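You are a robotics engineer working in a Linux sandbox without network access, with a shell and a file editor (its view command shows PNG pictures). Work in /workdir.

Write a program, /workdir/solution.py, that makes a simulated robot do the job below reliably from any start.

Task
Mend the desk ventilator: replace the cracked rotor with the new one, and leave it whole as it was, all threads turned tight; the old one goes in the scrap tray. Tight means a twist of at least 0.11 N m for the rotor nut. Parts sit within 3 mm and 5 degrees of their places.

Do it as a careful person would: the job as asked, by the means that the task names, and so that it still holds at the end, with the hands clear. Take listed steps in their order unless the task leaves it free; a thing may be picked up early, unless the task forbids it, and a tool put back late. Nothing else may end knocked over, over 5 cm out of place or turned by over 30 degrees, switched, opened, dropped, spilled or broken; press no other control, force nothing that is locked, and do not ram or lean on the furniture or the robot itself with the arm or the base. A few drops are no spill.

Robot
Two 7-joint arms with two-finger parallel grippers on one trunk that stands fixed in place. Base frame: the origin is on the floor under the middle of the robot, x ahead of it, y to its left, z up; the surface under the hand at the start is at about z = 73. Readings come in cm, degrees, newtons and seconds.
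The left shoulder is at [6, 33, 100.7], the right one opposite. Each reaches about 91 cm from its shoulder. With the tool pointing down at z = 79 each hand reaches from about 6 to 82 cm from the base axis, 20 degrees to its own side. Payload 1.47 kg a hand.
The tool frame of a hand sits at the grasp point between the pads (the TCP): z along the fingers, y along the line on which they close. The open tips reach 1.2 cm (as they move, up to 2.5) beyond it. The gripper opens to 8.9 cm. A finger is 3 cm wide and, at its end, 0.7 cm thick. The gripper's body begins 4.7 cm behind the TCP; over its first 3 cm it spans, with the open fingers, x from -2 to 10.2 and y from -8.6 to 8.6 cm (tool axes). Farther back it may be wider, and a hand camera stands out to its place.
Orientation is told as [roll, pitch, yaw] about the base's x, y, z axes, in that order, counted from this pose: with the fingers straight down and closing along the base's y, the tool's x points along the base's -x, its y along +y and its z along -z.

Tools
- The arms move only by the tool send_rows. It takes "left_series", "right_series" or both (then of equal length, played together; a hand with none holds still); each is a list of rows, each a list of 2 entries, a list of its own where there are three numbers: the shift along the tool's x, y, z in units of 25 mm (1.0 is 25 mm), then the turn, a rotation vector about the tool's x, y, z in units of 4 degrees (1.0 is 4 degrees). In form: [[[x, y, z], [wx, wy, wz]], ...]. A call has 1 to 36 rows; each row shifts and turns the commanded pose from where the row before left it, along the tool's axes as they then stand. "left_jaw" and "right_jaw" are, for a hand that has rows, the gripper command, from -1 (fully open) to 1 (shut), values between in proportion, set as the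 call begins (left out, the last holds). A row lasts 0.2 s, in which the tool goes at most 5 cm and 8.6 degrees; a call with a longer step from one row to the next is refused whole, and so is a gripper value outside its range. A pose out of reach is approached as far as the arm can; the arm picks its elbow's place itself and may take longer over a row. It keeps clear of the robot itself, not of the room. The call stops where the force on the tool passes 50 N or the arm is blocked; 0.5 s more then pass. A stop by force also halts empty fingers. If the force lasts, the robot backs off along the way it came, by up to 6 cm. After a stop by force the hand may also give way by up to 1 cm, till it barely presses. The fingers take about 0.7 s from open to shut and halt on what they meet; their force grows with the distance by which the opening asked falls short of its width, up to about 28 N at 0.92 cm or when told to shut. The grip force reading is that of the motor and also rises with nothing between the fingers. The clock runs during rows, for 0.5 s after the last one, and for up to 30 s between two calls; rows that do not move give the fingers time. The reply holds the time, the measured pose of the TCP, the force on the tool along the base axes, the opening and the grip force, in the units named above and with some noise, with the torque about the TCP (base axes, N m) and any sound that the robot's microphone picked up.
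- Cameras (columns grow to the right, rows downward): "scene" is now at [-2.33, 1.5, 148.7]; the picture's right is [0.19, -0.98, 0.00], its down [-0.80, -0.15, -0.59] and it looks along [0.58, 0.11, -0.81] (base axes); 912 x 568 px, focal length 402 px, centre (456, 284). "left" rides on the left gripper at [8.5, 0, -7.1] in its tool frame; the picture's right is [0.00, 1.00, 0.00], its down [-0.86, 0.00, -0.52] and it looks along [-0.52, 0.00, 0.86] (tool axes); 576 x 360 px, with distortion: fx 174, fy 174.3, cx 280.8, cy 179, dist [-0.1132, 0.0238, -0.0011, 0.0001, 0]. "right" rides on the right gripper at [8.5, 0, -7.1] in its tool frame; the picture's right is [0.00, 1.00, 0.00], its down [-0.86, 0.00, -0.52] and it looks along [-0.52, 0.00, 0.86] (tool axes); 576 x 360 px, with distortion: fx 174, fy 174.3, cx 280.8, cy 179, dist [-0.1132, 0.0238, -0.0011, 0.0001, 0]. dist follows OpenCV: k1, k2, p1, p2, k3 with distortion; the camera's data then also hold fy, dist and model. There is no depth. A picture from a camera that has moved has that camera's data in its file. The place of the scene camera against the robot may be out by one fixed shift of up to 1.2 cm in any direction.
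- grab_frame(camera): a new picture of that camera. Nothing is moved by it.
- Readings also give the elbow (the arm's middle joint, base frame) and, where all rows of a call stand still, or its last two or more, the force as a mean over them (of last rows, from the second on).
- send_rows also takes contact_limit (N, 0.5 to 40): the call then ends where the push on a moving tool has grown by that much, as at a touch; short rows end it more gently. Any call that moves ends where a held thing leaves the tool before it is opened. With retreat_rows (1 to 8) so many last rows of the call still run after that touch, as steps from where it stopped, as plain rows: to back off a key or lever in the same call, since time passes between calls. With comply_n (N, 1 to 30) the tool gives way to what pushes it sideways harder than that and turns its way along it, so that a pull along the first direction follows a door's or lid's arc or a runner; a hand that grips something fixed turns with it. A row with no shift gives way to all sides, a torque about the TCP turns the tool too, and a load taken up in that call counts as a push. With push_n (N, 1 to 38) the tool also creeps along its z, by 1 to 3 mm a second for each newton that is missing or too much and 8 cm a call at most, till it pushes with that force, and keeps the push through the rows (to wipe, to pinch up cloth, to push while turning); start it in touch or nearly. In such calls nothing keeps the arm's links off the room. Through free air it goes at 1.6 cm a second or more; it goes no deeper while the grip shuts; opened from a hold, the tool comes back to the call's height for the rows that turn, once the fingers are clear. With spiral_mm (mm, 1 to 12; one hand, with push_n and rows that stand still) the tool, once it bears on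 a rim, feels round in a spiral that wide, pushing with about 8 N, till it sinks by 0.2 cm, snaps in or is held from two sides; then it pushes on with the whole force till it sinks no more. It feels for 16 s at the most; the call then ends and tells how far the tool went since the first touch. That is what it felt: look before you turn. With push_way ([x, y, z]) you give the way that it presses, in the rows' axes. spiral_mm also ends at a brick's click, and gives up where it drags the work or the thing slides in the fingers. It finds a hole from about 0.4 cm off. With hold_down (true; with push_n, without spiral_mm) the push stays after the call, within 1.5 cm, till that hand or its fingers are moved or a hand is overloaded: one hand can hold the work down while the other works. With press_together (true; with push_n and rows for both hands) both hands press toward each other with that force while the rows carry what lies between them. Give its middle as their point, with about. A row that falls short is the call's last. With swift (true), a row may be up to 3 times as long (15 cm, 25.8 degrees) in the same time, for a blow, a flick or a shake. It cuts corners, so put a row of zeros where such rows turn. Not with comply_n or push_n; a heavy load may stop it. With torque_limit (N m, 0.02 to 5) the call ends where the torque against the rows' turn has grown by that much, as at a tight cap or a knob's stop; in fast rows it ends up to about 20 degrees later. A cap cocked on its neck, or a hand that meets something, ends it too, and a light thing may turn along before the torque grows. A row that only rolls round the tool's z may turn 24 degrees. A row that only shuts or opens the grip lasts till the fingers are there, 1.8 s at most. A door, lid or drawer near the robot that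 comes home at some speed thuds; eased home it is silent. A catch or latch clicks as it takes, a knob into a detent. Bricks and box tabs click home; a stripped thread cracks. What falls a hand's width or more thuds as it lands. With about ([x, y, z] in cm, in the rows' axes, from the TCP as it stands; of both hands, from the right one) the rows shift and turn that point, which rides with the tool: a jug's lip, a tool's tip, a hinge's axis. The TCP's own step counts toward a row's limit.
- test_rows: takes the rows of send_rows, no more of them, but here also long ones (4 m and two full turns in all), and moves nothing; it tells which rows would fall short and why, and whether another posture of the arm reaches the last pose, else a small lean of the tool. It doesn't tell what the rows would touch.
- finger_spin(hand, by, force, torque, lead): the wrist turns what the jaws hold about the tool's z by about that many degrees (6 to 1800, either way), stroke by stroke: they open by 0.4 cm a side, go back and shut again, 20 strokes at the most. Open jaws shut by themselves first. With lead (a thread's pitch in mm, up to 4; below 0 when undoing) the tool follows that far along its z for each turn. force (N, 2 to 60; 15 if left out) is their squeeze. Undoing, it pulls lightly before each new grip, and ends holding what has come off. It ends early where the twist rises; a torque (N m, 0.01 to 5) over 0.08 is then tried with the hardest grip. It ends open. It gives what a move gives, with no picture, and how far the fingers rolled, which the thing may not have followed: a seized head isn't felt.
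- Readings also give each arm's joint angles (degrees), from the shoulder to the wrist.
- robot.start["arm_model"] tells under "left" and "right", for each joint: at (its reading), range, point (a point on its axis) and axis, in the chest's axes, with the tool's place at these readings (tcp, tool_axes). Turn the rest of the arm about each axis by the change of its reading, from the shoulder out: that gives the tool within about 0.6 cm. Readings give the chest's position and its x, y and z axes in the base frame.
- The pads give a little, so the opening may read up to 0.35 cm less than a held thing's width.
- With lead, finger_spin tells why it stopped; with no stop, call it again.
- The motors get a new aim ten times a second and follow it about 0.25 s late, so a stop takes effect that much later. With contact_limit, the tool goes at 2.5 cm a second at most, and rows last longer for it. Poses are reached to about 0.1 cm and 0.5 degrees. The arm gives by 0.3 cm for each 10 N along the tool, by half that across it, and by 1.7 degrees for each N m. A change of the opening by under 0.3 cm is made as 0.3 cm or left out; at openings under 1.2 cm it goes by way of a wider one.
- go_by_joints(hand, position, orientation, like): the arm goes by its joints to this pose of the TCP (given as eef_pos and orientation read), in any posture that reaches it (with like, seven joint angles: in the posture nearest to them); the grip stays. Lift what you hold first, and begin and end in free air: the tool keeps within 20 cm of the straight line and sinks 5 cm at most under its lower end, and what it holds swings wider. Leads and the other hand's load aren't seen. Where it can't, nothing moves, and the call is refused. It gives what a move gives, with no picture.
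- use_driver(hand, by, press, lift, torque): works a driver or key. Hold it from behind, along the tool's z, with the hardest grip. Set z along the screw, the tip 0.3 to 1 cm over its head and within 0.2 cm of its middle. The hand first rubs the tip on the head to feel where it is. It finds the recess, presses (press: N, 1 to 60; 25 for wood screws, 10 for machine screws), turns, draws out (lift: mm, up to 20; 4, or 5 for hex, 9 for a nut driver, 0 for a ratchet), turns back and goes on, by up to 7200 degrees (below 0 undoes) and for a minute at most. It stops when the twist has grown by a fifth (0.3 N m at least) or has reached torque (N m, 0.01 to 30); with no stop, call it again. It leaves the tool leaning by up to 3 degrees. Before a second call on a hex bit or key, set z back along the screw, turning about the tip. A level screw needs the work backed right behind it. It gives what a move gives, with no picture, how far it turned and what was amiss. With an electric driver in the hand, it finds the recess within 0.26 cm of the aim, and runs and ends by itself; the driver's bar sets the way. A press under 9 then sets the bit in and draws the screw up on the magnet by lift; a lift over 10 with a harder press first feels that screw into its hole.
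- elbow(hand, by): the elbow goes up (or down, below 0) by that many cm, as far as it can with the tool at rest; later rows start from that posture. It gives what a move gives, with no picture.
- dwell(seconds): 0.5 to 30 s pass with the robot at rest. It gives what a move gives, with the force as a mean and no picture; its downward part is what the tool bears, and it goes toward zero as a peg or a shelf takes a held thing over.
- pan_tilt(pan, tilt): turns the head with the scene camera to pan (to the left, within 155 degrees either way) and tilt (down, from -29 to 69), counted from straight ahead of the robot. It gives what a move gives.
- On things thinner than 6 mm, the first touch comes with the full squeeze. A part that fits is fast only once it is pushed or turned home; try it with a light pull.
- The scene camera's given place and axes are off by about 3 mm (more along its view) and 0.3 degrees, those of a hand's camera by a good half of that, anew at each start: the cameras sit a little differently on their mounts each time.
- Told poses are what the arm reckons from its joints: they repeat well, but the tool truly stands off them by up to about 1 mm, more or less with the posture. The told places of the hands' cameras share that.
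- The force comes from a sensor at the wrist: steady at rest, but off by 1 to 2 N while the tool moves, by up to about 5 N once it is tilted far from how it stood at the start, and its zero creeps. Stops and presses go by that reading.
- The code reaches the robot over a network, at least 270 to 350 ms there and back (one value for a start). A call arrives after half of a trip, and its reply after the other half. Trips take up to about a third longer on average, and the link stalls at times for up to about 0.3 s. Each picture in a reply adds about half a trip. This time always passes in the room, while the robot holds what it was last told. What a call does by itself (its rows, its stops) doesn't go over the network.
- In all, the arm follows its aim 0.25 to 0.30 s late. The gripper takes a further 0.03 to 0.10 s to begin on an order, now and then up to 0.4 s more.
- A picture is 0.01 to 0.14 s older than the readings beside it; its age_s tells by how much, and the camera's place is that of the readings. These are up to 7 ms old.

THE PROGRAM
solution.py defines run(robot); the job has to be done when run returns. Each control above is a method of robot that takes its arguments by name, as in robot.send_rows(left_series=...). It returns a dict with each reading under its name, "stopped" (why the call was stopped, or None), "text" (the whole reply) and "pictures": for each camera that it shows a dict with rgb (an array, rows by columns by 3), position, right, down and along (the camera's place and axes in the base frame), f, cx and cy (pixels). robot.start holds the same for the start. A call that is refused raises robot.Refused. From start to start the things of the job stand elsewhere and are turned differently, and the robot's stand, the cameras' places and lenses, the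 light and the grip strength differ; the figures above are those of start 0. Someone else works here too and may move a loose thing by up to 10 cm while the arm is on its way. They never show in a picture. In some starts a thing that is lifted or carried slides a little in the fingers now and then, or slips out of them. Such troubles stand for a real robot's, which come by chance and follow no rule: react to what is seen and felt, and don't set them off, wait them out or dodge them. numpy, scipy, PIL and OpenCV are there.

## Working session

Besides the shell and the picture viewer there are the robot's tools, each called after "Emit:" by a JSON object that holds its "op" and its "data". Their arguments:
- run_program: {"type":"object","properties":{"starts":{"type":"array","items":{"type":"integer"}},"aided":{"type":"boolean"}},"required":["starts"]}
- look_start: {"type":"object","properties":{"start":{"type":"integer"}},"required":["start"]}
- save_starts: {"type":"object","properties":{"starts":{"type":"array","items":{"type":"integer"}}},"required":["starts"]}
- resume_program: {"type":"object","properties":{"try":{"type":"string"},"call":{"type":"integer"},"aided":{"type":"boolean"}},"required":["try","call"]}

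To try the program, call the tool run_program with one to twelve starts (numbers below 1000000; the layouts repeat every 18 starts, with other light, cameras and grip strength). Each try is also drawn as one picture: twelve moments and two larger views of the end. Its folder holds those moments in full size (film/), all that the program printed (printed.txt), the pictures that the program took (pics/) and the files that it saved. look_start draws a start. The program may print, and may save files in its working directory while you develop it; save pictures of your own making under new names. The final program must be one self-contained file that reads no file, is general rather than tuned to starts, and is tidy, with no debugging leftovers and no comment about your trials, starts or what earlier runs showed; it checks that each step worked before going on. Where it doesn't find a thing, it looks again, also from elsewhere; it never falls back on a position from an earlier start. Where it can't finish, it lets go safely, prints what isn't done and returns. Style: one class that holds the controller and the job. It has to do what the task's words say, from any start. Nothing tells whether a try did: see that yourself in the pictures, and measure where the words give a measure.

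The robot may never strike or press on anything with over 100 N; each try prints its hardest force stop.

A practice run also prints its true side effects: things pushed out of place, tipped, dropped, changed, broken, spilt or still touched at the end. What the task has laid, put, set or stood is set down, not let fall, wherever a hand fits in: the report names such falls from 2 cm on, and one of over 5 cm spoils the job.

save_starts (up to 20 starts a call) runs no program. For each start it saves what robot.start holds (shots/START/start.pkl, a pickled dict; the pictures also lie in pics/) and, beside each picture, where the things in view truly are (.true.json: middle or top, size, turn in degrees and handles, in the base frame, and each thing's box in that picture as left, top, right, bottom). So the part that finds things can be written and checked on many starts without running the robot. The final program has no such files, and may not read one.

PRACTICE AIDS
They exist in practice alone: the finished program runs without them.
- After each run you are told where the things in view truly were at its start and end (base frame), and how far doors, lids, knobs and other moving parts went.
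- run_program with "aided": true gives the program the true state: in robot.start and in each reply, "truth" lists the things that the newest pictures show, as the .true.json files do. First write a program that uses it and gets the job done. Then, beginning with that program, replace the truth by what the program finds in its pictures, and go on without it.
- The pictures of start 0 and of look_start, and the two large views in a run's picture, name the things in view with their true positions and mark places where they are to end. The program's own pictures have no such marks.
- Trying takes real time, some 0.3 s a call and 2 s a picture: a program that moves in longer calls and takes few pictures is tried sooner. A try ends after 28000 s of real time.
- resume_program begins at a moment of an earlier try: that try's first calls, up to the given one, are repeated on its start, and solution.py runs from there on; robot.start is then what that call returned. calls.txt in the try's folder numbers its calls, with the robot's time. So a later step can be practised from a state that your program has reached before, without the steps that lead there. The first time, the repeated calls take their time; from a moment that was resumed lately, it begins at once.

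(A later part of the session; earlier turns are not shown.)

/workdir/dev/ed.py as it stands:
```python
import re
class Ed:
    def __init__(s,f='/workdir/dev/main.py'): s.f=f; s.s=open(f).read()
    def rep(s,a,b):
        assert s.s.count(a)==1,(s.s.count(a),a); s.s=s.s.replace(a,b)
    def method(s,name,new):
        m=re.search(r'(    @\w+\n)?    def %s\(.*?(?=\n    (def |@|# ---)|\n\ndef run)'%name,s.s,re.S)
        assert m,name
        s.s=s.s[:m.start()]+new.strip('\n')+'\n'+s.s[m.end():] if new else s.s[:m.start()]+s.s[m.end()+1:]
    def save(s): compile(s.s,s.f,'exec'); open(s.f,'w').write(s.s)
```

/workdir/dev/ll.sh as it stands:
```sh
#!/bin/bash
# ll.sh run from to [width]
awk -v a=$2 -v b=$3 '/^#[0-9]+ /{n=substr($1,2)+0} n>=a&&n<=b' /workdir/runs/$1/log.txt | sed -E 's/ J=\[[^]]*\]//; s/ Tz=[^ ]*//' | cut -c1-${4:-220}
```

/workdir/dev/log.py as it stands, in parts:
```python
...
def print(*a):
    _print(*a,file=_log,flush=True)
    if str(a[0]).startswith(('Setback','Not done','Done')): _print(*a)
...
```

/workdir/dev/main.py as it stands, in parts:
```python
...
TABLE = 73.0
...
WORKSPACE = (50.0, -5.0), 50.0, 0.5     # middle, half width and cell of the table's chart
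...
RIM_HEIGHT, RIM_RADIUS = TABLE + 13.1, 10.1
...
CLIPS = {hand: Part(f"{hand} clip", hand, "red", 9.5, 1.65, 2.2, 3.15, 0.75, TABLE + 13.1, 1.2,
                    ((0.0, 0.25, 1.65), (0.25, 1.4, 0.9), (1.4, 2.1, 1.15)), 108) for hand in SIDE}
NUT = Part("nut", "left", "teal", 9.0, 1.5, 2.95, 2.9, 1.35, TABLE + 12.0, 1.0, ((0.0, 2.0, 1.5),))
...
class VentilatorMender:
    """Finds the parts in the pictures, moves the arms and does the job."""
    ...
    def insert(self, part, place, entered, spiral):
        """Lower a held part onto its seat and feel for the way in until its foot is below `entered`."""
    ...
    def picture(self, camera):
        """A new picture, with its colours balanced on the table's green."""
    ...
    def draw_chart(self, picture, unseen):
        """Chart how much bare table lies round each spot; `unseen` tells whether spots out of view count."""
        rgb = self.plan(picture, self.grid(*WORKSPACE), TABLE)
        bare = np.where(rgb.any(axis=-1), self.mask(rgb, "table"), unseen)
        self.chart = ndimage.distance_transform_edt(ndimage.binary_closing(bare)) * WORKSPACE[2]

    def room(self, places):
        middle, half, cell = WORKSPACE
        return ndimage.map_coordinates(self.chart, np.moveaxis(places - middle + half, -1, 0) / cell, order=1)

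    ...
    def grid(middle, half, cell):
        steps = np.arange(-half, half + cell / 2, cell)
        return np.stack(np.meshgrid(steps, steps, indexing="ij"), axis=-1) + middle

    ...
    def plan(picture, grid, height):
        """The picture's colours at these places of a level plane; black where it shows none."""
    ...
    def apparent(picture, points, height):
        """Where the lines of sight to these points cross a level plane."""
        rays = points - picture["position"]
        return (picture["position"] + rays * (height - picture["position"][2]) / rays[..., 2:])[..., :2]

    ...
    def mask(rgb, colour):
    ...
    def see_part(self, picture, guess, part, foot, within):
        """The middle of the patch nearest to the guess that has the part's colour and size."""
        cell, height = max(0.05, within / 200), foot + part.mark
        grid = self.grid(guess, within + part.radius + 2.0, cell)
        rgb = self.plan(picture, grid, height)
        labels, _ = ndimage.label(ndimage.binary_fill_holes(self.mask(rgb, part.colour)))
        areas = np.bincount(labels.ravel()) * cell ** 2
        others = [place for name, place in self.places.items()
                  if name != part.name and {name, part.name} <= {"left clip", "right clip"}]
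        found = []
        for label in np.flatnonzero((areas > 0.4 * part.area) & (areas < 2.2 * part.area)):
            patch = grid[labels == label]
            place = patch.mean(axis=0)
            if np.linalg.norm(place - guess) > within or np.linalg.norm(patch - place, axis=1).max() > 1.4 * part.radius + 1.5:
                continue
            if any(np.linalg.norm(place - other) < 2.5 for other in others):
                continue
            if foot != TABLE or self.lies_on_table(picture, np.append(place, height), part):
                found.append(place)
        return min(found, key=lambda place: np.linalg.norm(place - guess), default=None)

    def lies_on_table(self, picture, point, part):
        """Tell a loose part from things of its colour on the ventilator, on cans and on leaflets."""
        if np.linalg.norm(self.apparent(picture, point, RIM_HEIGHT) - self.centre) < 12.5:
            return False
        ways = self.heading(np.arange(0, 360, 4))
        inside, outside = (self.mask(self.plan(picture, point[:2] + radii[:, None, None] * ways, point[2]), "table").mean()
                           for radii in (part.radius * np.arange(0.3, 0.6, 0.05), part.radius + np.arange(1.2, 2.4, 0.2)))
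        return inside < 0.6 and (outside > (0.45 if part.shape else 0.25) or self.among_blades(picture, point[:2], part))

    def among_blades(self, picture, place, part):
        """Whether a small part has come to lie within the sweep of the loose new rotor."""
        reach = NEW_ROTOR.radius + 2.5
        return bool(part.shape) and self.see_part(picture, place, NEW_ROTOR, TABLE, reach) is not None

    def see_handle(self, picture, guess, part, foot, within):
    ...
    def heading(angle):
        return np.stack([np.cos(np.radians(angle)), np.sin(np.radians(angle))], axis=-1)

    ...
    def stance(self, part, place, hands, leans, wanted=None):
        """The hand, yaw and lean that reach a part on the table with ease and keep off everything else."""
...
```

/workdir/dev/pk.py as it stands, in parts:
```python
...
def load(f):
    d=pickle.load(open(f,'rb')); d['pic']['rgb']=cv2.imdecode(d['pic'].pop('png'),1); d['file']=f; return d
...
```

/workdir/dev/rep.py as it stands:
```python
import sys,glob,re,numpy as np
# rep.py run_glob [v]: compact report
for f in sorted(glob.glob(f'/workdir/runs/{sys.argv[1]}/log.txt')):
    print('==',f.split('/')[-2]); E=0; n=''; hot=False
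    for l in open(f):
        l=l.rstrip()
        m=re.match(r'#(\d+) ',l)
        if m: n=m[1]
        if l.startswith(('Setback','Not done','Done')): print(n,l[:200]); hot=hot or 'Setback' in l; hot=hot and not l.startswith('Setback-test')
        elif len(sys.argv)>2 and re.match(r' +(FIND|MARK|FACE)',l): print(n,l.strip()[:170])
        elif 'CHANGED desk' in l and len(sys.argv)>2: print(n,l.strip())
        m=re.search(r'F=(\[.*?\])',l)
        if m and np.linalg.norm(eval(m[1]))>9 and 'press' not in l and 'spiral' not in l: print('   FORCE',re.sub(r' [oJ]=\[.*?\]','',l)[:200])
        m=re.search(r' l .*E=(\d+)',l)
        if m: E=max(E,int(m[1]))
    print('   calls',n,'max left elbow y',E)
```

```bash
cd /workdir && python3 dev/rep.py '0[45][901]_*' v | grep -A30 -E "== 0(49|50|51)" | cut -c1-170; grep -B4 "Setback" runs/050_start1/log.txt runs/049_start13/log.txt -h | sed -E 's/ J=\[[^]]*\]//; s/take_clip_off>put_aside>pick_up>make_ready//' | cut -c1-200; grep "grip" runs/051_start8/log.txt | sed -E 's/ [oJ]=\[[^]]*\]//g' | cut -c1-150 | tail -22
```

```text
== 049_start13
   FORCE #4 139.0 let_go>withdraw>release>jaw r  p=[58.1,2.04,92.25] F=[-4.6,-1.5,24.9] Tz=-0.1 gap=1.59 E=-28
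34 FIND new rotor left 270 0 [57.23 25.99] 73.0 [0 0 1] true ([57.30036550378854, 25.9209396980215, 74.4], 0)
50 FIND left clip left 270 -15 [58.58 19.63] 73.0 [0 0 1] true ([58.7, 20.1, 74.3], 110)
77 FIND left clip left 240 0 [38.74 -4.39] 73.0 [ 0.   1.  -0.3] true ([38.5, -4.5, 74.3], 108)
103 FIND left clip right -270 0 [ 39.79 -19.61] 73.0 [ 0.2  0.9 -0.3] true ([39.8, -19.5, 74.3], 109)
162 FIND left clip right -270 0 [ 38.21 -19.29] 73.0 [0. 0. 1.] true ([38.2, -19.3, 74.0], 0)
168 Setback in 'take the left clip off': the left clip is not in the fingers
195 FIND left clip left 225 0 [ 29.03 -18.35] 73.0 [0. 0. 1.] true ([28.9, -18.4, 74.0], 0)
214 Done.
   calls 214 max left elbow y 34
== 050_start1
33 FIND right clip right -330 0 [ 47.94 -28.72] 73.0 [-0.8 -0.5 -0.3] true ([48.0, -28.7, 74.3], 110)
36 Setback in 'take the right clip off': the right hand met something on its way
74 FIND right clip right -180 15 [ 48.14 -28.81] 73.0 [0 0 1] true ([48.0, -28.7, 74.3], 110)
101 FIND right clip right -270 0 [ 41.06 -27.17] 73.0 [-0.6  0.7 -0.3] true ([41.0, -26.9, 74.3], 110)
161 FIND right clip right -270 0 [ 34.93 -26.21] 73.0 [0. 0. 1.] true ([34.9, -26.1, 74.0], 0)
178 Done.
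   calls 178 max left elbow y 34
== 051_start8
20 FIND old rotor left 285 -15 [71.45 10.93] 73.0 [0 0 1] true ([71.44037333412862, 10.585672565811922, 74.4], 180)
46 MARK old rotor [27.42  3.87 75.72] true ([27.358146115753524, 3.7985384301558947, 74.4], 180)
46 FACE old rotor (array([27.46585391,  3.89714468]), 73.0, (0, 0, 1)) true ([27.358146115753524, 3.7985384301558947, 74.4], 180)
46 FIND old rotor left 240 0 [27.47  3.9 ] 73.0 [0 0 1] true ([27.358146115753524, 3.7985384301558947, 74.4], 180)
74 Done.
   calls 74 max left elbow y 35
      FIND right clip right -330 0 [ 47.94 -28.72] 73.0 [-0.8 -0.5 -0.3] true ([48.0, -28.7, 74.3], 110)
#34 708.7 >move_tumbled>travel r  p=[47.83,-28.69,95.03] o=[-0.1,-0.1,29.8] F=[-0.5,-0.1,0.5] Tz=0.0 gap=6.04 E=-32 
#35 710.0 >move_tumbled>grip>jaw r  p=[47.82,-28.68,95.05] o=[-0.2,-0.2,29.8] F=[-0.7,-0.1,0.6] Tz=0.0 gap=5.24 E=-32 
#36 718.0 >move_tumbled>grip>settle>approach r  p=[47.97,-28.63,78.63] o=[0.0,0.3,30.3] F=[-0.9,0.0,1.9] Tz=0.01 gap=5.24 E=-33 ['TOUCH']
Setback in 'take the right clip off': the right hand met something on its way
--
#165 521.5 >fetch>grip>jaw r  p=[38.28,-19.32,85.87] o=[-0.1,-0.2,89.9] F=[0.4,-0.3,0.1] Tz=0.0 gap=5.29 E=-30 
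#166 525.6 >fetch>grip>settle>approach r  p=[38.21,-19.32,78.31] o=[-0.1,0.4,89.8] F=[0.4,-0.3,0.2] Tz=-0.01 gap=5.29 E=-31 
#167 527.6 >fetch>grip r  p=[38.2,-19.3,75.96] o=[0.0,0.4,89.9] F=[0.4,-0.4,0.2] Tz=-0.01 gap=5.29 E=-31 
#168 529.1 >fetch>grip>jaw r  p=[38.22,-19.29,75.99] o=[-0.1,0.3,89.9] F=[0.3,-0.2,0.2] Tz=0.0 gap=0.0 E=-31 
Setback in 'take the left clip off': the left clip is not in the fingers
#23 682.1 scrap_old_rotor>make_ready>fetch>grip>jaw l  p=[70.75,13.47,87.2] F=[0.1,0.2,-0.1] Tz=0.02 gap=5.4 E=29 
#24 686.2 scrap_old_rotor>make_ready>fetch>grip>settle>approach l  p=[71.22,11.54,79.96] F=[0.3,0.3,-0.2] Tz=0.0 gap=5.4 E=27 
#25 687.3 scrap_old_rotor>make_ready>fetch>grip>settle l  p=[71.3,11.6,79.95] F=[0.0,0.3,-0.5] Tz=0.01 gap=5.36 E=27 
#26 689.4 scrap_old_rotor>make_ready>fetch>grip l  p=[71.37,10.83,77.52] F=[-0.3,0.2,-0.4] Tz=0.03 gap=5.4 E=27 
#27 690.9 scrap_old_rotor>make_ready>fetch>grip>jaw l  p=[71.47,10.86,77.75] F=[-0.9,0.5,3.4] Tz=0.0 gap=3.38 E=27 
#51 743.2 scrap_old_rotor>grip>jaw l  p=[27.44,3.89,97.11] F=[0.3,0.4,0.0] Tz=0.03 gap=5.36 E=35 
#52 751.1 scrap_old_rotor>grip>settle>approach l  p=[27.41,3.86,79.62] F=[0.1,0.1,-0.1] Tz=0.03 gap=5.36 E=29 
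#53 752.2 scrap_old_rotor>grip>settle l  p=[27.42,3.87,79.7] F=[0.2,0.2,-0.2] Tz=0.04 gap=5.36 E=29 
#54 754.5 scrap_old_rotor>grip l  p=[27.55,3.8,77.71] F=[-0.1,0.7,1.6] Tz=0.03 gap=5.36 E=28 ['TOUCH']
#55 755.6 scrap_old_rotor>grip>back_off l  p=[27.51,3.95,77.92] F=[0.2,0.5,-0.4] Tz=0.02 gap=5.36 E=28 
#56 756.9 scrap_old_rotor>grip>jaw l  p=[27.53,3.93,77.93] F=[0.2,0.2,-0.4] Tz=0.02 gap=4.07 E=28 
#57 758.1 scrap_old_rotor>grip>jaw l  p=[27.53,3.93,77.95] F=[-0.1,0.6,0.6] Tz=0.02 gap=3.56 E=28 
#58 760.0 scrap_old_rotor>grip>jaw l  p=[27.51,3.9,77.98] F=[0.0,0.2,-0.1] Tz=0.03 gap=3.38 E=28 
#59 761.6 scrap_old_rotor>grip>jaw l  p=[27.51,3.9,77.98] F=[0.0,0.3,-0.3] Tz=0.02 gap=3.38 E=28 
#60 762.7 scrap_old_rotor>grip>jaw l  p=[27.51,3.9,77.98] F=[-0.1,0.2,-0.3] Tz=0.02 gap=3.38 E=28 
```

```bash
cd /workdir && grep "PIC.*look_down" runs/050_start1/log.txt | head -3 | cut -c1-40; cat dev/pk.py; cat > /tmp/c.py <<'EOF'
import sys; sys.path.insert(0,'/workdir/dev')
import numpy as np, cv2, main
from pk import load
def mender(run,n):
    d=load(f'/workdir/runs/{run}/p{n:03d}.pkl')
    class R:
        start=d['state']
        def grab_frame(s,camera): return {'pictures':{camera:d['pic']}}
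    m=main.VentilatorMender(R()); m.centre=d['centre']; m.bearing=90; m.places=d['places']
    if d['shift'] is not None: m.camera_shift[d['cam']]=d['shift']
    return m,m.picture(d['cam']),d
if __name__=='__main__':
  ims=[]
  for n in map(int,sys.argv[4:]):
    m,p,d=mender(sys.argv[1],n); place=np.array([float(sys.argv[2]),float(sys.argv[3])])
    m.draw_chart(p,True); g=m.grid(place,15,0.075)
    im=np.clip(m.plan(p,g,73),0,255).astype(np.uint8); im2=im.copy(); im2[m.room(g)<0.4,0]=255
    ims.append(np.hstack([im[::-1,::-1],im2[::-1,::-1]])[...,::-1]); print(m.stance(main.CLIPS['right'],place,['right'],main.LEANS))
  cv2.imwrite('/tmp/a.png',np.vstack(ims))
EOF
cp /tmp/c.py dev/chart.py; python3 dev/chart.py 050_start1 47.94 -28.72 $(grep "PIC.*look_down" runs/050_start1/log.txt | head -2 | awk '{print $3}')
```

```text
#26 PIC 4 right take_clip_off>put_aside>
#62 PIC 10 right take_clip_off>put_aside
#74 PIC 13 right take_clip_off>put_aside
import sys,pickle,cv2,glob,numpy as np
# pk.py run_glob where_substring cols scale -> /tmp/a.png
def load(f):
    d=pickle.load(open(f,'rb')); d['pic']['rgb']=cv2.imdecode(d['pic'].pop('png'),1); d['file']=f; return d
if __name__=='__main__':
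    ims=[]
    for f in sorted(glob.glob(f'/workdir/runs/{sys.argv[1]}/p[0-9]*.pkl')):
        d=load(f)
        sel=sys.argv[2]
        if (sel[0].isdigit() and str(int(f[-7:-4])) in sel.split(',')) or (not sel[0].isdigit() and all(w in d['cam']+':'+'>'.join(d['where']) for w in sel.split('+'))):
            im=d['pic']['rgb'][...,::-1]; sc=float(sys.argv[4])*576/im.shape[1]
            im=cv2.resize(im,(int(576*float(sys.argv[4])),int(360*float(sys.argv[4]))),interpolation=cv2.INTER_AREA)
            cv2.putText(im,f.split('/')[-2]+' '+f[-7:-4],(2,12),0,0.4,(0,255,255),1); ims.append(im)
    c=int(sys.argv[3]); ims+= [ims[0]*0]*(-len(ims)%c)
    cv2.imwrite('/tmp/a.png',np.vstack([np.hstack(ims[i:i+c]) for i in range(0,len(ims),c)]))
('right', -180, 15)
('right', -180, 0)
```

View /tmp/a.png

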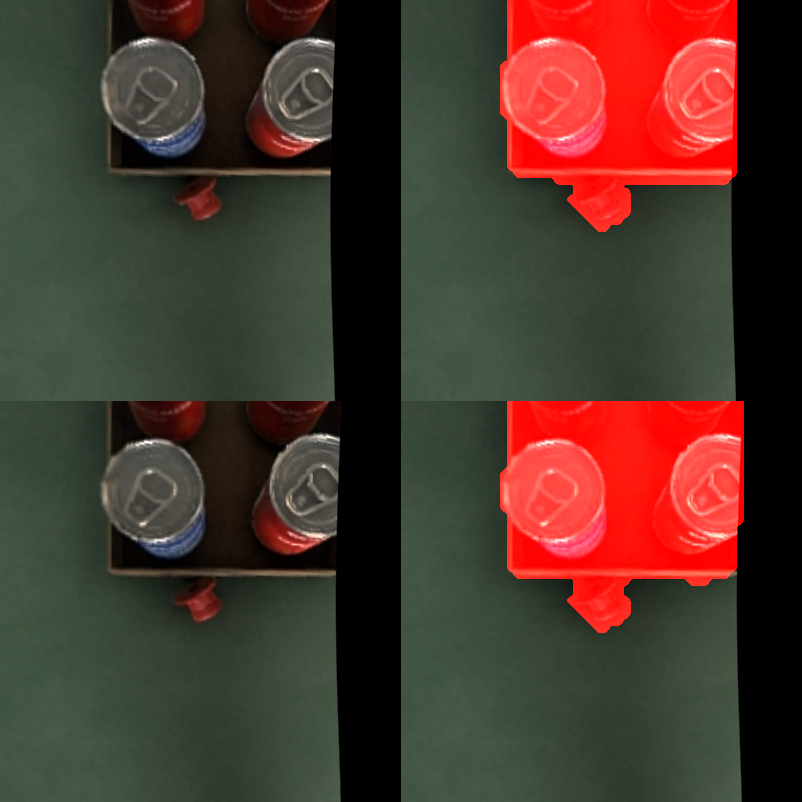

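```bash
cd /workdir && cat > /tmp/e.py <<'EOF'
import sys; sys.path.insert(0,'/workdir/dev')
from ed import Ed
e=Ed()
e.method('draw_chart','''
    def draw_chart(self, picture, unseen):
        """Chart how far each spot lies within bare table; `unseen` tells whether spots out of view are bare."""
        rgb = self.plan(picture, self.grid(*WORKSPACE), TABLE)
        bare = ndimage.binary_closing(np.where(rgb.any(axis=-1), self.mask(rgb, "table"), unseen))
        self.chart = (ndimage.distance_transform_edt(bare) - ndimage.distance_transform_edt(~bare)) * WORKSPACE[2]
''')
e.rep('''                lack += (self.room(spots[0]) < 0.4) @ np.interp(heights[0], (3.0, 6.0, 13.0), (3.0, 0.25, 0.0))
''','''                weights = np.interp(heights[0], (3.0, 6.0, 13.0), (2.0, 0.12, 0.0))
                lack += np.clip(0.3 - self.room(spots[0]), 0.0, 2.0) @ weights
''')
e.save()
EOF
python3 /tmp/e.py; for x in 47.9 48.14 48.4; do python3 dev/chart.py 050_start1 $x -28.72 4 10; done; python3 dev/chart.py 047_start0 46.56 -22.86 145; python3 dev/mkres.py 047_start0:142:10  047_start5:$(grep -B3 "Setback-drop new" runs/047_start5/log.txt | grep PIC | awk '{print $3}'):6:7 047_start1:104:4:5; python3 dev/rep.py 047_start14 v | tail -22 | cut -c1-150;  python3 dev/rep.py 047_start1 v | tail -24 | cut -c1-150
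```

```text
('right', -180, 15)
('right', -180, 0)
('right', -180, 15)
('right', -180, 15)
('right', -180, 15)
('right', -180, 15)
('right', -165, 0)
047_start0 ['#825'] 2204.0
047_start5 ['#225'] 668.3
047_start1 ['#678'] 1824.2
193 Setback-test take the guard off OK
255 FIND new rotor left 270 0 [53.89 23.46] 73.0 [0 0 1] true ([54.0451531373598, 23.3821774357656, 74.4], 0)
266 Setback-drop new rotor call 266 from r=0.0 b=114 z=18.6 -> r=0.1 b=324 z=10.6 tilt 0
266 Setback in 'fit the new rotor': the new rotor is not in the fingers
298 MARK new rotor [ 6.512e+01 -2.000e-02  8.319e+01] true ([63.7653824134902, -1.9232429824370088, 83.6], 0)
298 FIND new rotor left 233 0 [ 6.512e+01 -2.000e-02] 80.39 [0 0 1] true ([63.7653824134902, -1.9232429824370088, 83.6], 0)
306 Setback in 'fit the new rotor': the new rotor is not in the fingers
339 MARK new rotor None true ([63.76859842625423, -1.9008222791472558, 83.6], 0)
339 Setback in 'fit the new rotor': the new rotor is nowhere to be seen
370 MARK new rotor None true ([63.76859842625423, -1.9008222791472558, 83.6], 0)
370 Setback in 'fit the new rotor': the new rotor is nowhere to be seen
401 MARK new rotor None true ([63.76859842625423, -1.9008222791472558, 83.6], 0)
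401 Setback in 'fit the new rotor': the new rotor is nowhere to be seen
432 MARK new rotor None true ([63.76859842625423, -1.9008222791472558, 83.6], 0)
432 Setback in 'fit the new rotor': the new rotor is nowhere to be seen
463 MARK new rotor None true ([63.76859842625423, -1.9008222791472558, 83.6], 0)
463 Setback in 'fit the new rotor': the new rotor is nowhere to be seen
494 MARK new rotor None true ([63.76859842625423, -1.9008222791472558, 83.6], 0)
494 Setback in 'fit the new rotor': the new rotor is nowhere to be seen
496 Setback-test fit the new rotor FAILED
496 Not done: fit the new rotor; screw the nut on tight; fit the guard; fit the left clip; fit the right clip
   calls 496 max left elbow y 36
1367 Setback-test unscrew the nut OK
1406 FIND new rotor left 270 0 [37.74 10.08] 73.0 [0 0 1] true ([37.8388122209715, 10.109199016037499, 74.4], 0)
1417 Setback-drop new rotor call 1417 from r=0.0 b=179 z=16.7 -> r=0.1 b=299 z=10.6 tilt 0
1417 Setback in 'fit the new rotor': the new rotor is not in the fingers
1450 MARK new rotor None true ([59.02426406871193, -1.9757359312880713, 83.6], 0)
1450 Setback in 'fit the new rotor': the new rotor is nowhere to be seen
1481 MARK new rotor None true ([59.02426406871193, -1.9757359312880713, 83.6], 0)
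1481 Setback in 'fit the new rotor': the new rotor is nowhere to be seen
1512 MARK new rotor None true ([59.02426406871193, -1.9757359312880713, 83.6], 0)
1512 Setback in 'fit the new rotor': the new rotor is nowhere to be seen
1543 MARK new rotor [61.01 -0.79 83.92] true ([59.02426406871193, -1.9757359312880713, 83.6], 0)
1543 FIND new rotor left 210 0 [61.01 -0.79] 81.12 [0 0 1] true ([59.02426406871193, -1.9757359312880713, 83.6], 0)
1552 Setback in 'fit the new rotor': the new rotor is not in the fingers
1586 MARK new rotor None true ([59.01795155853993, -1.8911711423061441, 83.6], 0)
1586 Setback in 'fit the new rotor': the new rotor is nowhere to be seen
1617 MARK new rotor [61.08 -0.64 82.15] true ([59.01795155853993, -1.8911711423061441, 83.6], 0)
1617 FIND new rotor left 212 0 [61.08 -0.64] 79.35 [0 0 1] true ([59.01795155853993, -1.8911711423061441, 83.6], 0)
1624 Setback in 'fit the new rotor': the fingers met something beside the new rotor
1658 MARK new rotor [61.14 -0.8  82.06] true ([59.01795155853993, -1.9911711423061442, 83.6], 0)
1658 FIND new rotor left 208 0 [61.14 -0.8 ] 79.26 [0 0 1] true ([59.01795155853993, -1.9911711423061442, 83.6], 0)
1665 Setback in 'fit the new rotor': the fingers met something beside the new rotor
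1669 Setback-test fit the new rotor FAILED
1669 Not done: fit the new rotor; screw the nut on tight; fit the guard; fit the left clip; fit the right clip
   calls 1669 max left elbow y 37
```

Emit:
{"op": "resume_program", "data": {"try": "047_start5", "call": 225, "aided": true}}

```text
start 5: the program ran to its end; ended at 818 s after 79 calls; force stops 0; side effects: none; picture: runs/052_start5/film.png
truly, at the start (base frame, cm): new rotor middle [45.0, 24.8, 74.4], turned 135.0 degrees; front guard middle [59.0, -2.0, 87.9], turned -90.0 degrees; rotor nut middle [59.0, -2.0, 86.0], turned -90.0 degrees; guard clip middle [59.0, 8.8, 87.2], turned -90.0 degrees; guard clip middle [59.0, -12.8, 87.2], turned -90.0 degrees; cracked rotor middle [59.0, -2.6, 83.6], turned -90.0 degrees; scrap top [70.4, 24.4, 73.4], turned -96.0 degrees; desk ventilator middle [59.0, -2.0, 80.1], turned -90.0 degrees; herring can middle [53.7, -26.4, 77.8], turned -56.0 degrees; tomato paste can middle [53.7, -34.7, 77.8], turned -73.0 degrees; scrap tray middle [70.4, 24.4, 74.4], turned -96.0 degrees; tomato paste can middle [62.0, -26.3, 77.8], turned -100.0 degrees
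truly, at the end (base frame, cm): new rotor middle [58.3, -1.7, 83.6], turned 166.0 degrees; front guard middle [35.0, -14.0, 75.4], turned -122.0 degrees; rotor nut middle [37.5, 11.5, 74.0], turned -91.0 degrees; guard clip middle [38.0, 4.1, 74.0], turned -105.0 degrees; guard clip middle [40.4, -26.9, 74.0], turned -83.0 degrees; cracked rotor middle [70.6, 23.7, 74.8], turned -66.0 degrees; scrap top [70.4, 24.4, 73.4], turned -96.0 degrees; tomato paste can middle [53.7, -34.7, 77.8], turned -73.0 degrees; herring can middle [53.7, -26.4, 77.8], turned -56.0 degrees; tomato paste can middle [62.0, -34.7, 77.8], turned -88.0 degrees; divider middle [64.0, -42.7, 78.2], turned -90.0 degrees; divider middle [64.0, -45.5, 78.2], turned -90.0 degrees; divider middle [64.0, -48.3, 78.2], turned -90.0 degrees; tomato paste can middle [62.0, -26.4, 77.8], turned -100.0 degrees; divider block middle [64.0, -45.5, 74.2], turned 0.0 degrees; card tray middle [62.0, -30.5, 74.7], turned -90.0 degrees
Done.
```

```bash
cd /workdir && python3 - <<'EOF'
import sys; sys.path.insert(0,'/workdir/dev')
from ed import Ed
e=Ed()
e.rep('sunk = mark is None or part.name == NUT.name and mark[2] < NUT.seat - 1.0','sunk = mark is None or mark[2] < NUT.seat - 0.7')
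e.save()
EOF
for a in "047_start15 376 388" "047_start15 402 412" "047_start15 424 440" "047_start8 508 518" "047_start8 126 136"; do dev/ll.sh $a 300 | grep -v -E "PIC|triangulate" | sed -E 's/ [0-9.]+ [a-z_>]*(fetch)/ \1/; s/E=[-0-9]+//; s/CHANGED front guard .*->/G/' | cut -c1-175; echo; done
```

```text
      MARK guard [52.42 -2.73 83.69] true ([53.7, -2.2, 82.7], 66)
#381 fetch>travel l  p=[43.32,-7.39,96.97] o=[-0.1,60.3,-153.1] F=[1.0,1.0,-1.5] gap=8.78  
#382 fetch>approach l  p=[43.13,-7.44,89.64] o=[-0.5,59.7,-153.5] F=[0.9,0.5,-1.0] gap=8.78  
#383 fetch>grip>jaw l  p=[43.13,-7.44,89.64] o=[-0.5,59.7,-153.5] F=[0.9,0.6,-0.8] gap=6.08  
#384 fetch>grip>settle>approach l  p=[49.0,-4.43,85.93] o=[0.3,59.6,-153.1] F=[0.2,0.3,-1.1] gap=6.08  
#385 fetch>grip l  p=[51.0,-3.47,84.67] o=[0.3,59.6,-153.1] F=[1.2,0.8,-0.7] gap=6.08  
#386 fetch>grip>jaw l  p=[50.96,-3.49,84.68] o=[0.3,59.6,-153.1] F=[0.4,1.0,-0.7] gap=4.07  
#387 fetch>take>rise>shift l  p=[50.9,-3.46,93.33] o=[0.3,59.5,-153.2] F=[0.9,0.8,-1.0] gap=0.0  inhand [-7.94,-0.71,7.66] tilt 63 ['stopped in row 6 (left hand): the held thi
Setback in 'take the guard off': the guard is not in the fingers
#388 895.2 let_go>withdraw>release>jaw l  p=[50.92,-3.48,93.35] o=[0.4,59.6,-153.1] F=[0.3,0.7,-0.9] gap=1.58  

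      MARK guard [51.59 -2.23 83.72] true ([52.9, -1.7, 82.6], 63)
#405 fetch>travel l  p=[42.07,-6.32,96.98] o=[0.9,60.0,-156.1] F=[0.3,0.9,-1.3] gap=8.78  
#406 fetch>approach l  p=[42.24,-6.18,89.56] o=[-0.2,60.1,-157.0] F=[0.5,0.6,-1.1] gap=8.78  
#407 fetch>grip>jaw l  p=[42.24,-6.19,89.59] o=[-0.2,60.1,-157.0] F=[0.5,0.8,-1.0] gap=6.08  
#408 fetch>grip>settle>approach l  p=[48.06,-3.71,85.85] o=[-0.2,60.1,-157.0] F=[0.5,0.9,-1.7] gap=6.08  
#409 fetch>grip l  p=[50.1,-2.87,84.66] o=[-0.5,59.6,-157.2] F=[0.4,0.3,-1.3] gap=6.08  
#410 fetch>grip>jaw l  p=[50.06,-2.89,84.69] o=[-0.5,59.6,-157.3] F=[0.6,0.5,-1.0] gap=4.1  
#411 fetch>take>rise>shift l  p=[50.06,-2.84,94.14] o=[-0.5,59.5,-157.2] F=[0.6,1.1,-1.2] gap=0.0  inhand [-8.26,-0.2,8.71] tilt 64 ['stopped in row 6 (left hand): the held th
Setback in 'take the guard off': the guard is not in the fingers
#412 942.5 let_go>withdraw>release>jaw l  p=[50.06,-2.84,94.16] o=[-0.5,59.6,-157.2] F=[0.4,1.0,-1.3] gap=1.58  

      MARK guard [51.67 -1.78 83.62] true ([53.0, -1.3, 82.6], 64)
#430 fetch>travel l  p=[42.13,-5.5,97.03] o=[0.3,59.7,-158.4] F=[0.0,1.2,-1.0] gap=8.78  
#431 fetch>approach l  p=[42.08,-5.54,89.56] o=[-0.6,59.7,-159.2] F=[0.0,0.5,-1.6] gap=8.78  
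#432 fetch>grip>jaw l  p=[42.08,-5.54,89.57] o=[-0.6,59.7,-158.7] F=[-0.2,0.5,-0.8] gap=6.12  
#433 fetch>grip>settle>approach l  p=[48.18,-3.13,85.81] o=[0.3,60.0,-158.3] F=[0.0,0.7,-1.1] gap=6.12  
#434 fetch>grip>settle l  p=[48.16,-3.14,85.82] o=[0.3,60.0,-158.3] F=[-0.2,0.5,-1.1] gap=6.12  
#435 fetch>grip l  p=[50.14,-2.4,84.59] o=[0.3,60.0,-158.2] F=[0.2,0.9,-1.1] gap=6.12  
#436 fetch>grip>jaw l  p=[50.11,-2.37,84.59] o=[0.2,60.0,-158.3] F=[0.2,0.8,-1.1] gap=4.1  
#437 fetch>take>rise>shift l  p=[50.09,-2.33,95.02] o=[0.2,60.0,-158.2] F=[0.7,1.4,-1.8] gap=4.1  inhand [-0.1,0.02,3.66] tilt 64 
#438 fetch>park>free_place>rest l  p=[43.98,21.92,104.01] o=[-0.2,-0.1,-158.6] F=[0.0,0.0,-1.9] gap=4.1  inhand [-0.11,0.1,3.61] tilt 4 
      G [44.0, 21.8, 100.4] -91.0 4
#440 fetch>park>travel>swing l  p=[44.01,22.06,103.95] o=[-0.1,0.1,-104.9] F=[-0.3,0.0,-1.6] gap=4.1  inhand [-0.16,0.04,3.65] tilt 4 

      MARK guard [47.93 -6.9  83.78] true ([34.7, -13.7, 75.4], 0)
#510 fetch>travel l  p=[38.67,-11.46,95.0] o=[0.1,60.0,-153.6] F=[-0.1,-0.4,-0.1] gap=8.78  
#511 fetch>approach l  p=[38.72,-11.42,89.77] o=[0.1,60.0,-153.6] F=[0.0,-0.2,-0.2] gap=8.78  
#512 fetch>grip>jaw l  p=[38.71,-11.43,89.79] o=[0.1,60.0,-153.6] F=[-0.1,-0.3,-0.1] gap=6.08  
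#513 fetch>grip>settle>approach l  p=[44.58,-8.59,86.01] o=[-0.2,59.6,-154.2] F=[0.1,-0.2,0.0] gap=6.08  
#514 fetch>grip>settle l  p=[44.56,-8.59,86.02] o=[-0.2,59.6,-154.2] F=[0.0,-0.2,-0.1] gap=6.08  
#515 fetch>grip l  p=[46.42,-7.59,84.65] o=[-0.2,59.7,-154.2] F=[0.2,-0.3,0.0] gap=6.08  
#516 fetch>grip>jaw l  p=[46.4,-7.59,84.65] o=[-0.2,59.6,-154.2] F=[0.2,-0.2,0.1] gap=4.1  
#517 fetch>take>rise>shift l  p=[46.39,-7.57,91.26] o=[-0.1,59.5,-154.3] F=[0.2,0.1,0.0] gap=0.11  inhand [-20.36,0.45,-3.32] tilt 0 ['stopped in row 4 (left hand): the held t
Setback in 'fit the guard': the guard is not in the fingers
#518 1458.3 let_go>withdraw>release>jaw l  p=[46.38,-7.58,91.27] o=[-0.1,59.5,-154.2] F=[-0.1,-0.1,-0.2] gap=1.69  

      MARK guard [46.75 -8.52 83.49] true ([47.8, -8.1, 82.5], 60)
#127 fetch>travel l  p=[37.9,-13.5,96.95] o=[1.0,59.6,-150.0] F=[0.1,-0.2,0.0] gap=8.78  
#128 fetch>approach l  p=[37.67,-13.48,89.47] o=[-0.3,60.4,-151.1] F=[0.0,-0.2,-0.1] gap=8.78  
#129 fetch>grip>jaw l  p=[37.67,-13.47,89.44] o=[-0.4,60.4,-151.2] F=[0.0,-0.1,-0.1] gap=6.08  
#130 fetch>grip>settle>approach l  p=[43.46,-10.5,85.7] o=[0.2,59.8,-150.6] F=[0.2,-0.5,0.1] gap=6.08  
#131 fetch>grip>settle l  p=[43.45,-10.42,85.74] o=[0.2,59.8,-150.6] F=[-0.1,-0.2,0.1] gap=6.08  
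#132 fetch>grip l  p=[45.32,-9.32,84.42] o=[0.3,59.8,-150.6] F=[-0.1,-0.2,0.2] gap=6.08  
#133 fetch>grip>jaw l  p=[45.32,-9.33,84.41] o=[0.2,59.8,-150.6] F=[-0.2,0.1,0.3] gap=4.1  
#134 fetch>take>rise>shift l  p=[45.32,-9.2,95.04] o=[0.1,59.6,-150.7] F=[-0.2,-0.1,-0.9] gap=4.1  inhand [-0.24,0.21,3.43] tilt 60 
#135 fetch>park>free_place>rest>swing l  p=[43.99,21.98,104.04] o=[-0.1,0.0,-89.7] F=[-0.1,-0.1,-0.4] gap=4.1  inhand [-0.28,0.02,3.74] tilt 1 
      G [44.0, 21.7, 100.3] -51.0 1
```

```bash
cd /workdir && awk 'length>118{print NR": "length": "$0}' dev/main.py; awk 'length>110' dev/main.py | wc -l
```

```text
768: 127:             if np.linalg.norm(place - guess) > within or np.linalg.norm(patch - place, axis=1).max() > 1.4 * part.radius + 1.5:
781: 123:         inside, outside = (self.mask(self.plan(picture, point[:2] + radii[:, None, None] * ways, point[2]), "table").mean()
782: 122:                            for radii in (part.radius * np.arange(0.3, 0.6, 0.05), part.radius + np.arange(1.2, 2.4, 0.2)))
783: 121:         return inside < 0.6 and (outside > (0.45 if part.shape else 0.25) or self.among_blades(picture, point[:2], part))
17
```

```bash
cd /workdir && cat > /tmp/e.py <<'EOF'
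import sys; sys.path.insert(0,'/workdir/dev')
from ed import Ed
e=Ed()
e.rep('''            if np.linalg.norm(place - guess) > within or np.linalg.norm(patch - place, axis=1).max() > 1.4 * part.radius + 1.5:
''','''            extent = np.linalg.norm(patch - place, axis=1).max()
            if np.linalg.norm(place - guess) > within or extent > 1.4 * part.radius + 1.5:
''')
e.method('lies_on_table','''
    def lies_on_table(self, picture, point, part):
        """Tell a loose part from things of its colour on the ventilator, on cans and on leaflets."""
        def bare(radii):
            rings = point[:2] + radii[:, None, None] * self.heading(np.arange(0, 360, 4))
            return self.mask(self.plan(picture, rings, point[2]), "table").mean()

        if np.linalg.norm(self.apparent(picture, point, RIM_HEIGHT) - self.centre) < 12.5:
            return False
        if bare(part.radius * np.arange(0.3, 0.6, 0.05)) >= 0.6:
            return False
        return (bare(part.radius + np.arange(1.2, 2.4, 0.2)) > (0.45 if part.shape else 0.25)
                or self.among_blades(picture, point[:2], part))
''')
e.save()
EOF
python3 /tmp/e.py; cp dev/main.py dev/main_v5.py; cat dev/main.py dev/log.py > solution.py
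```

```text
(no output)
```

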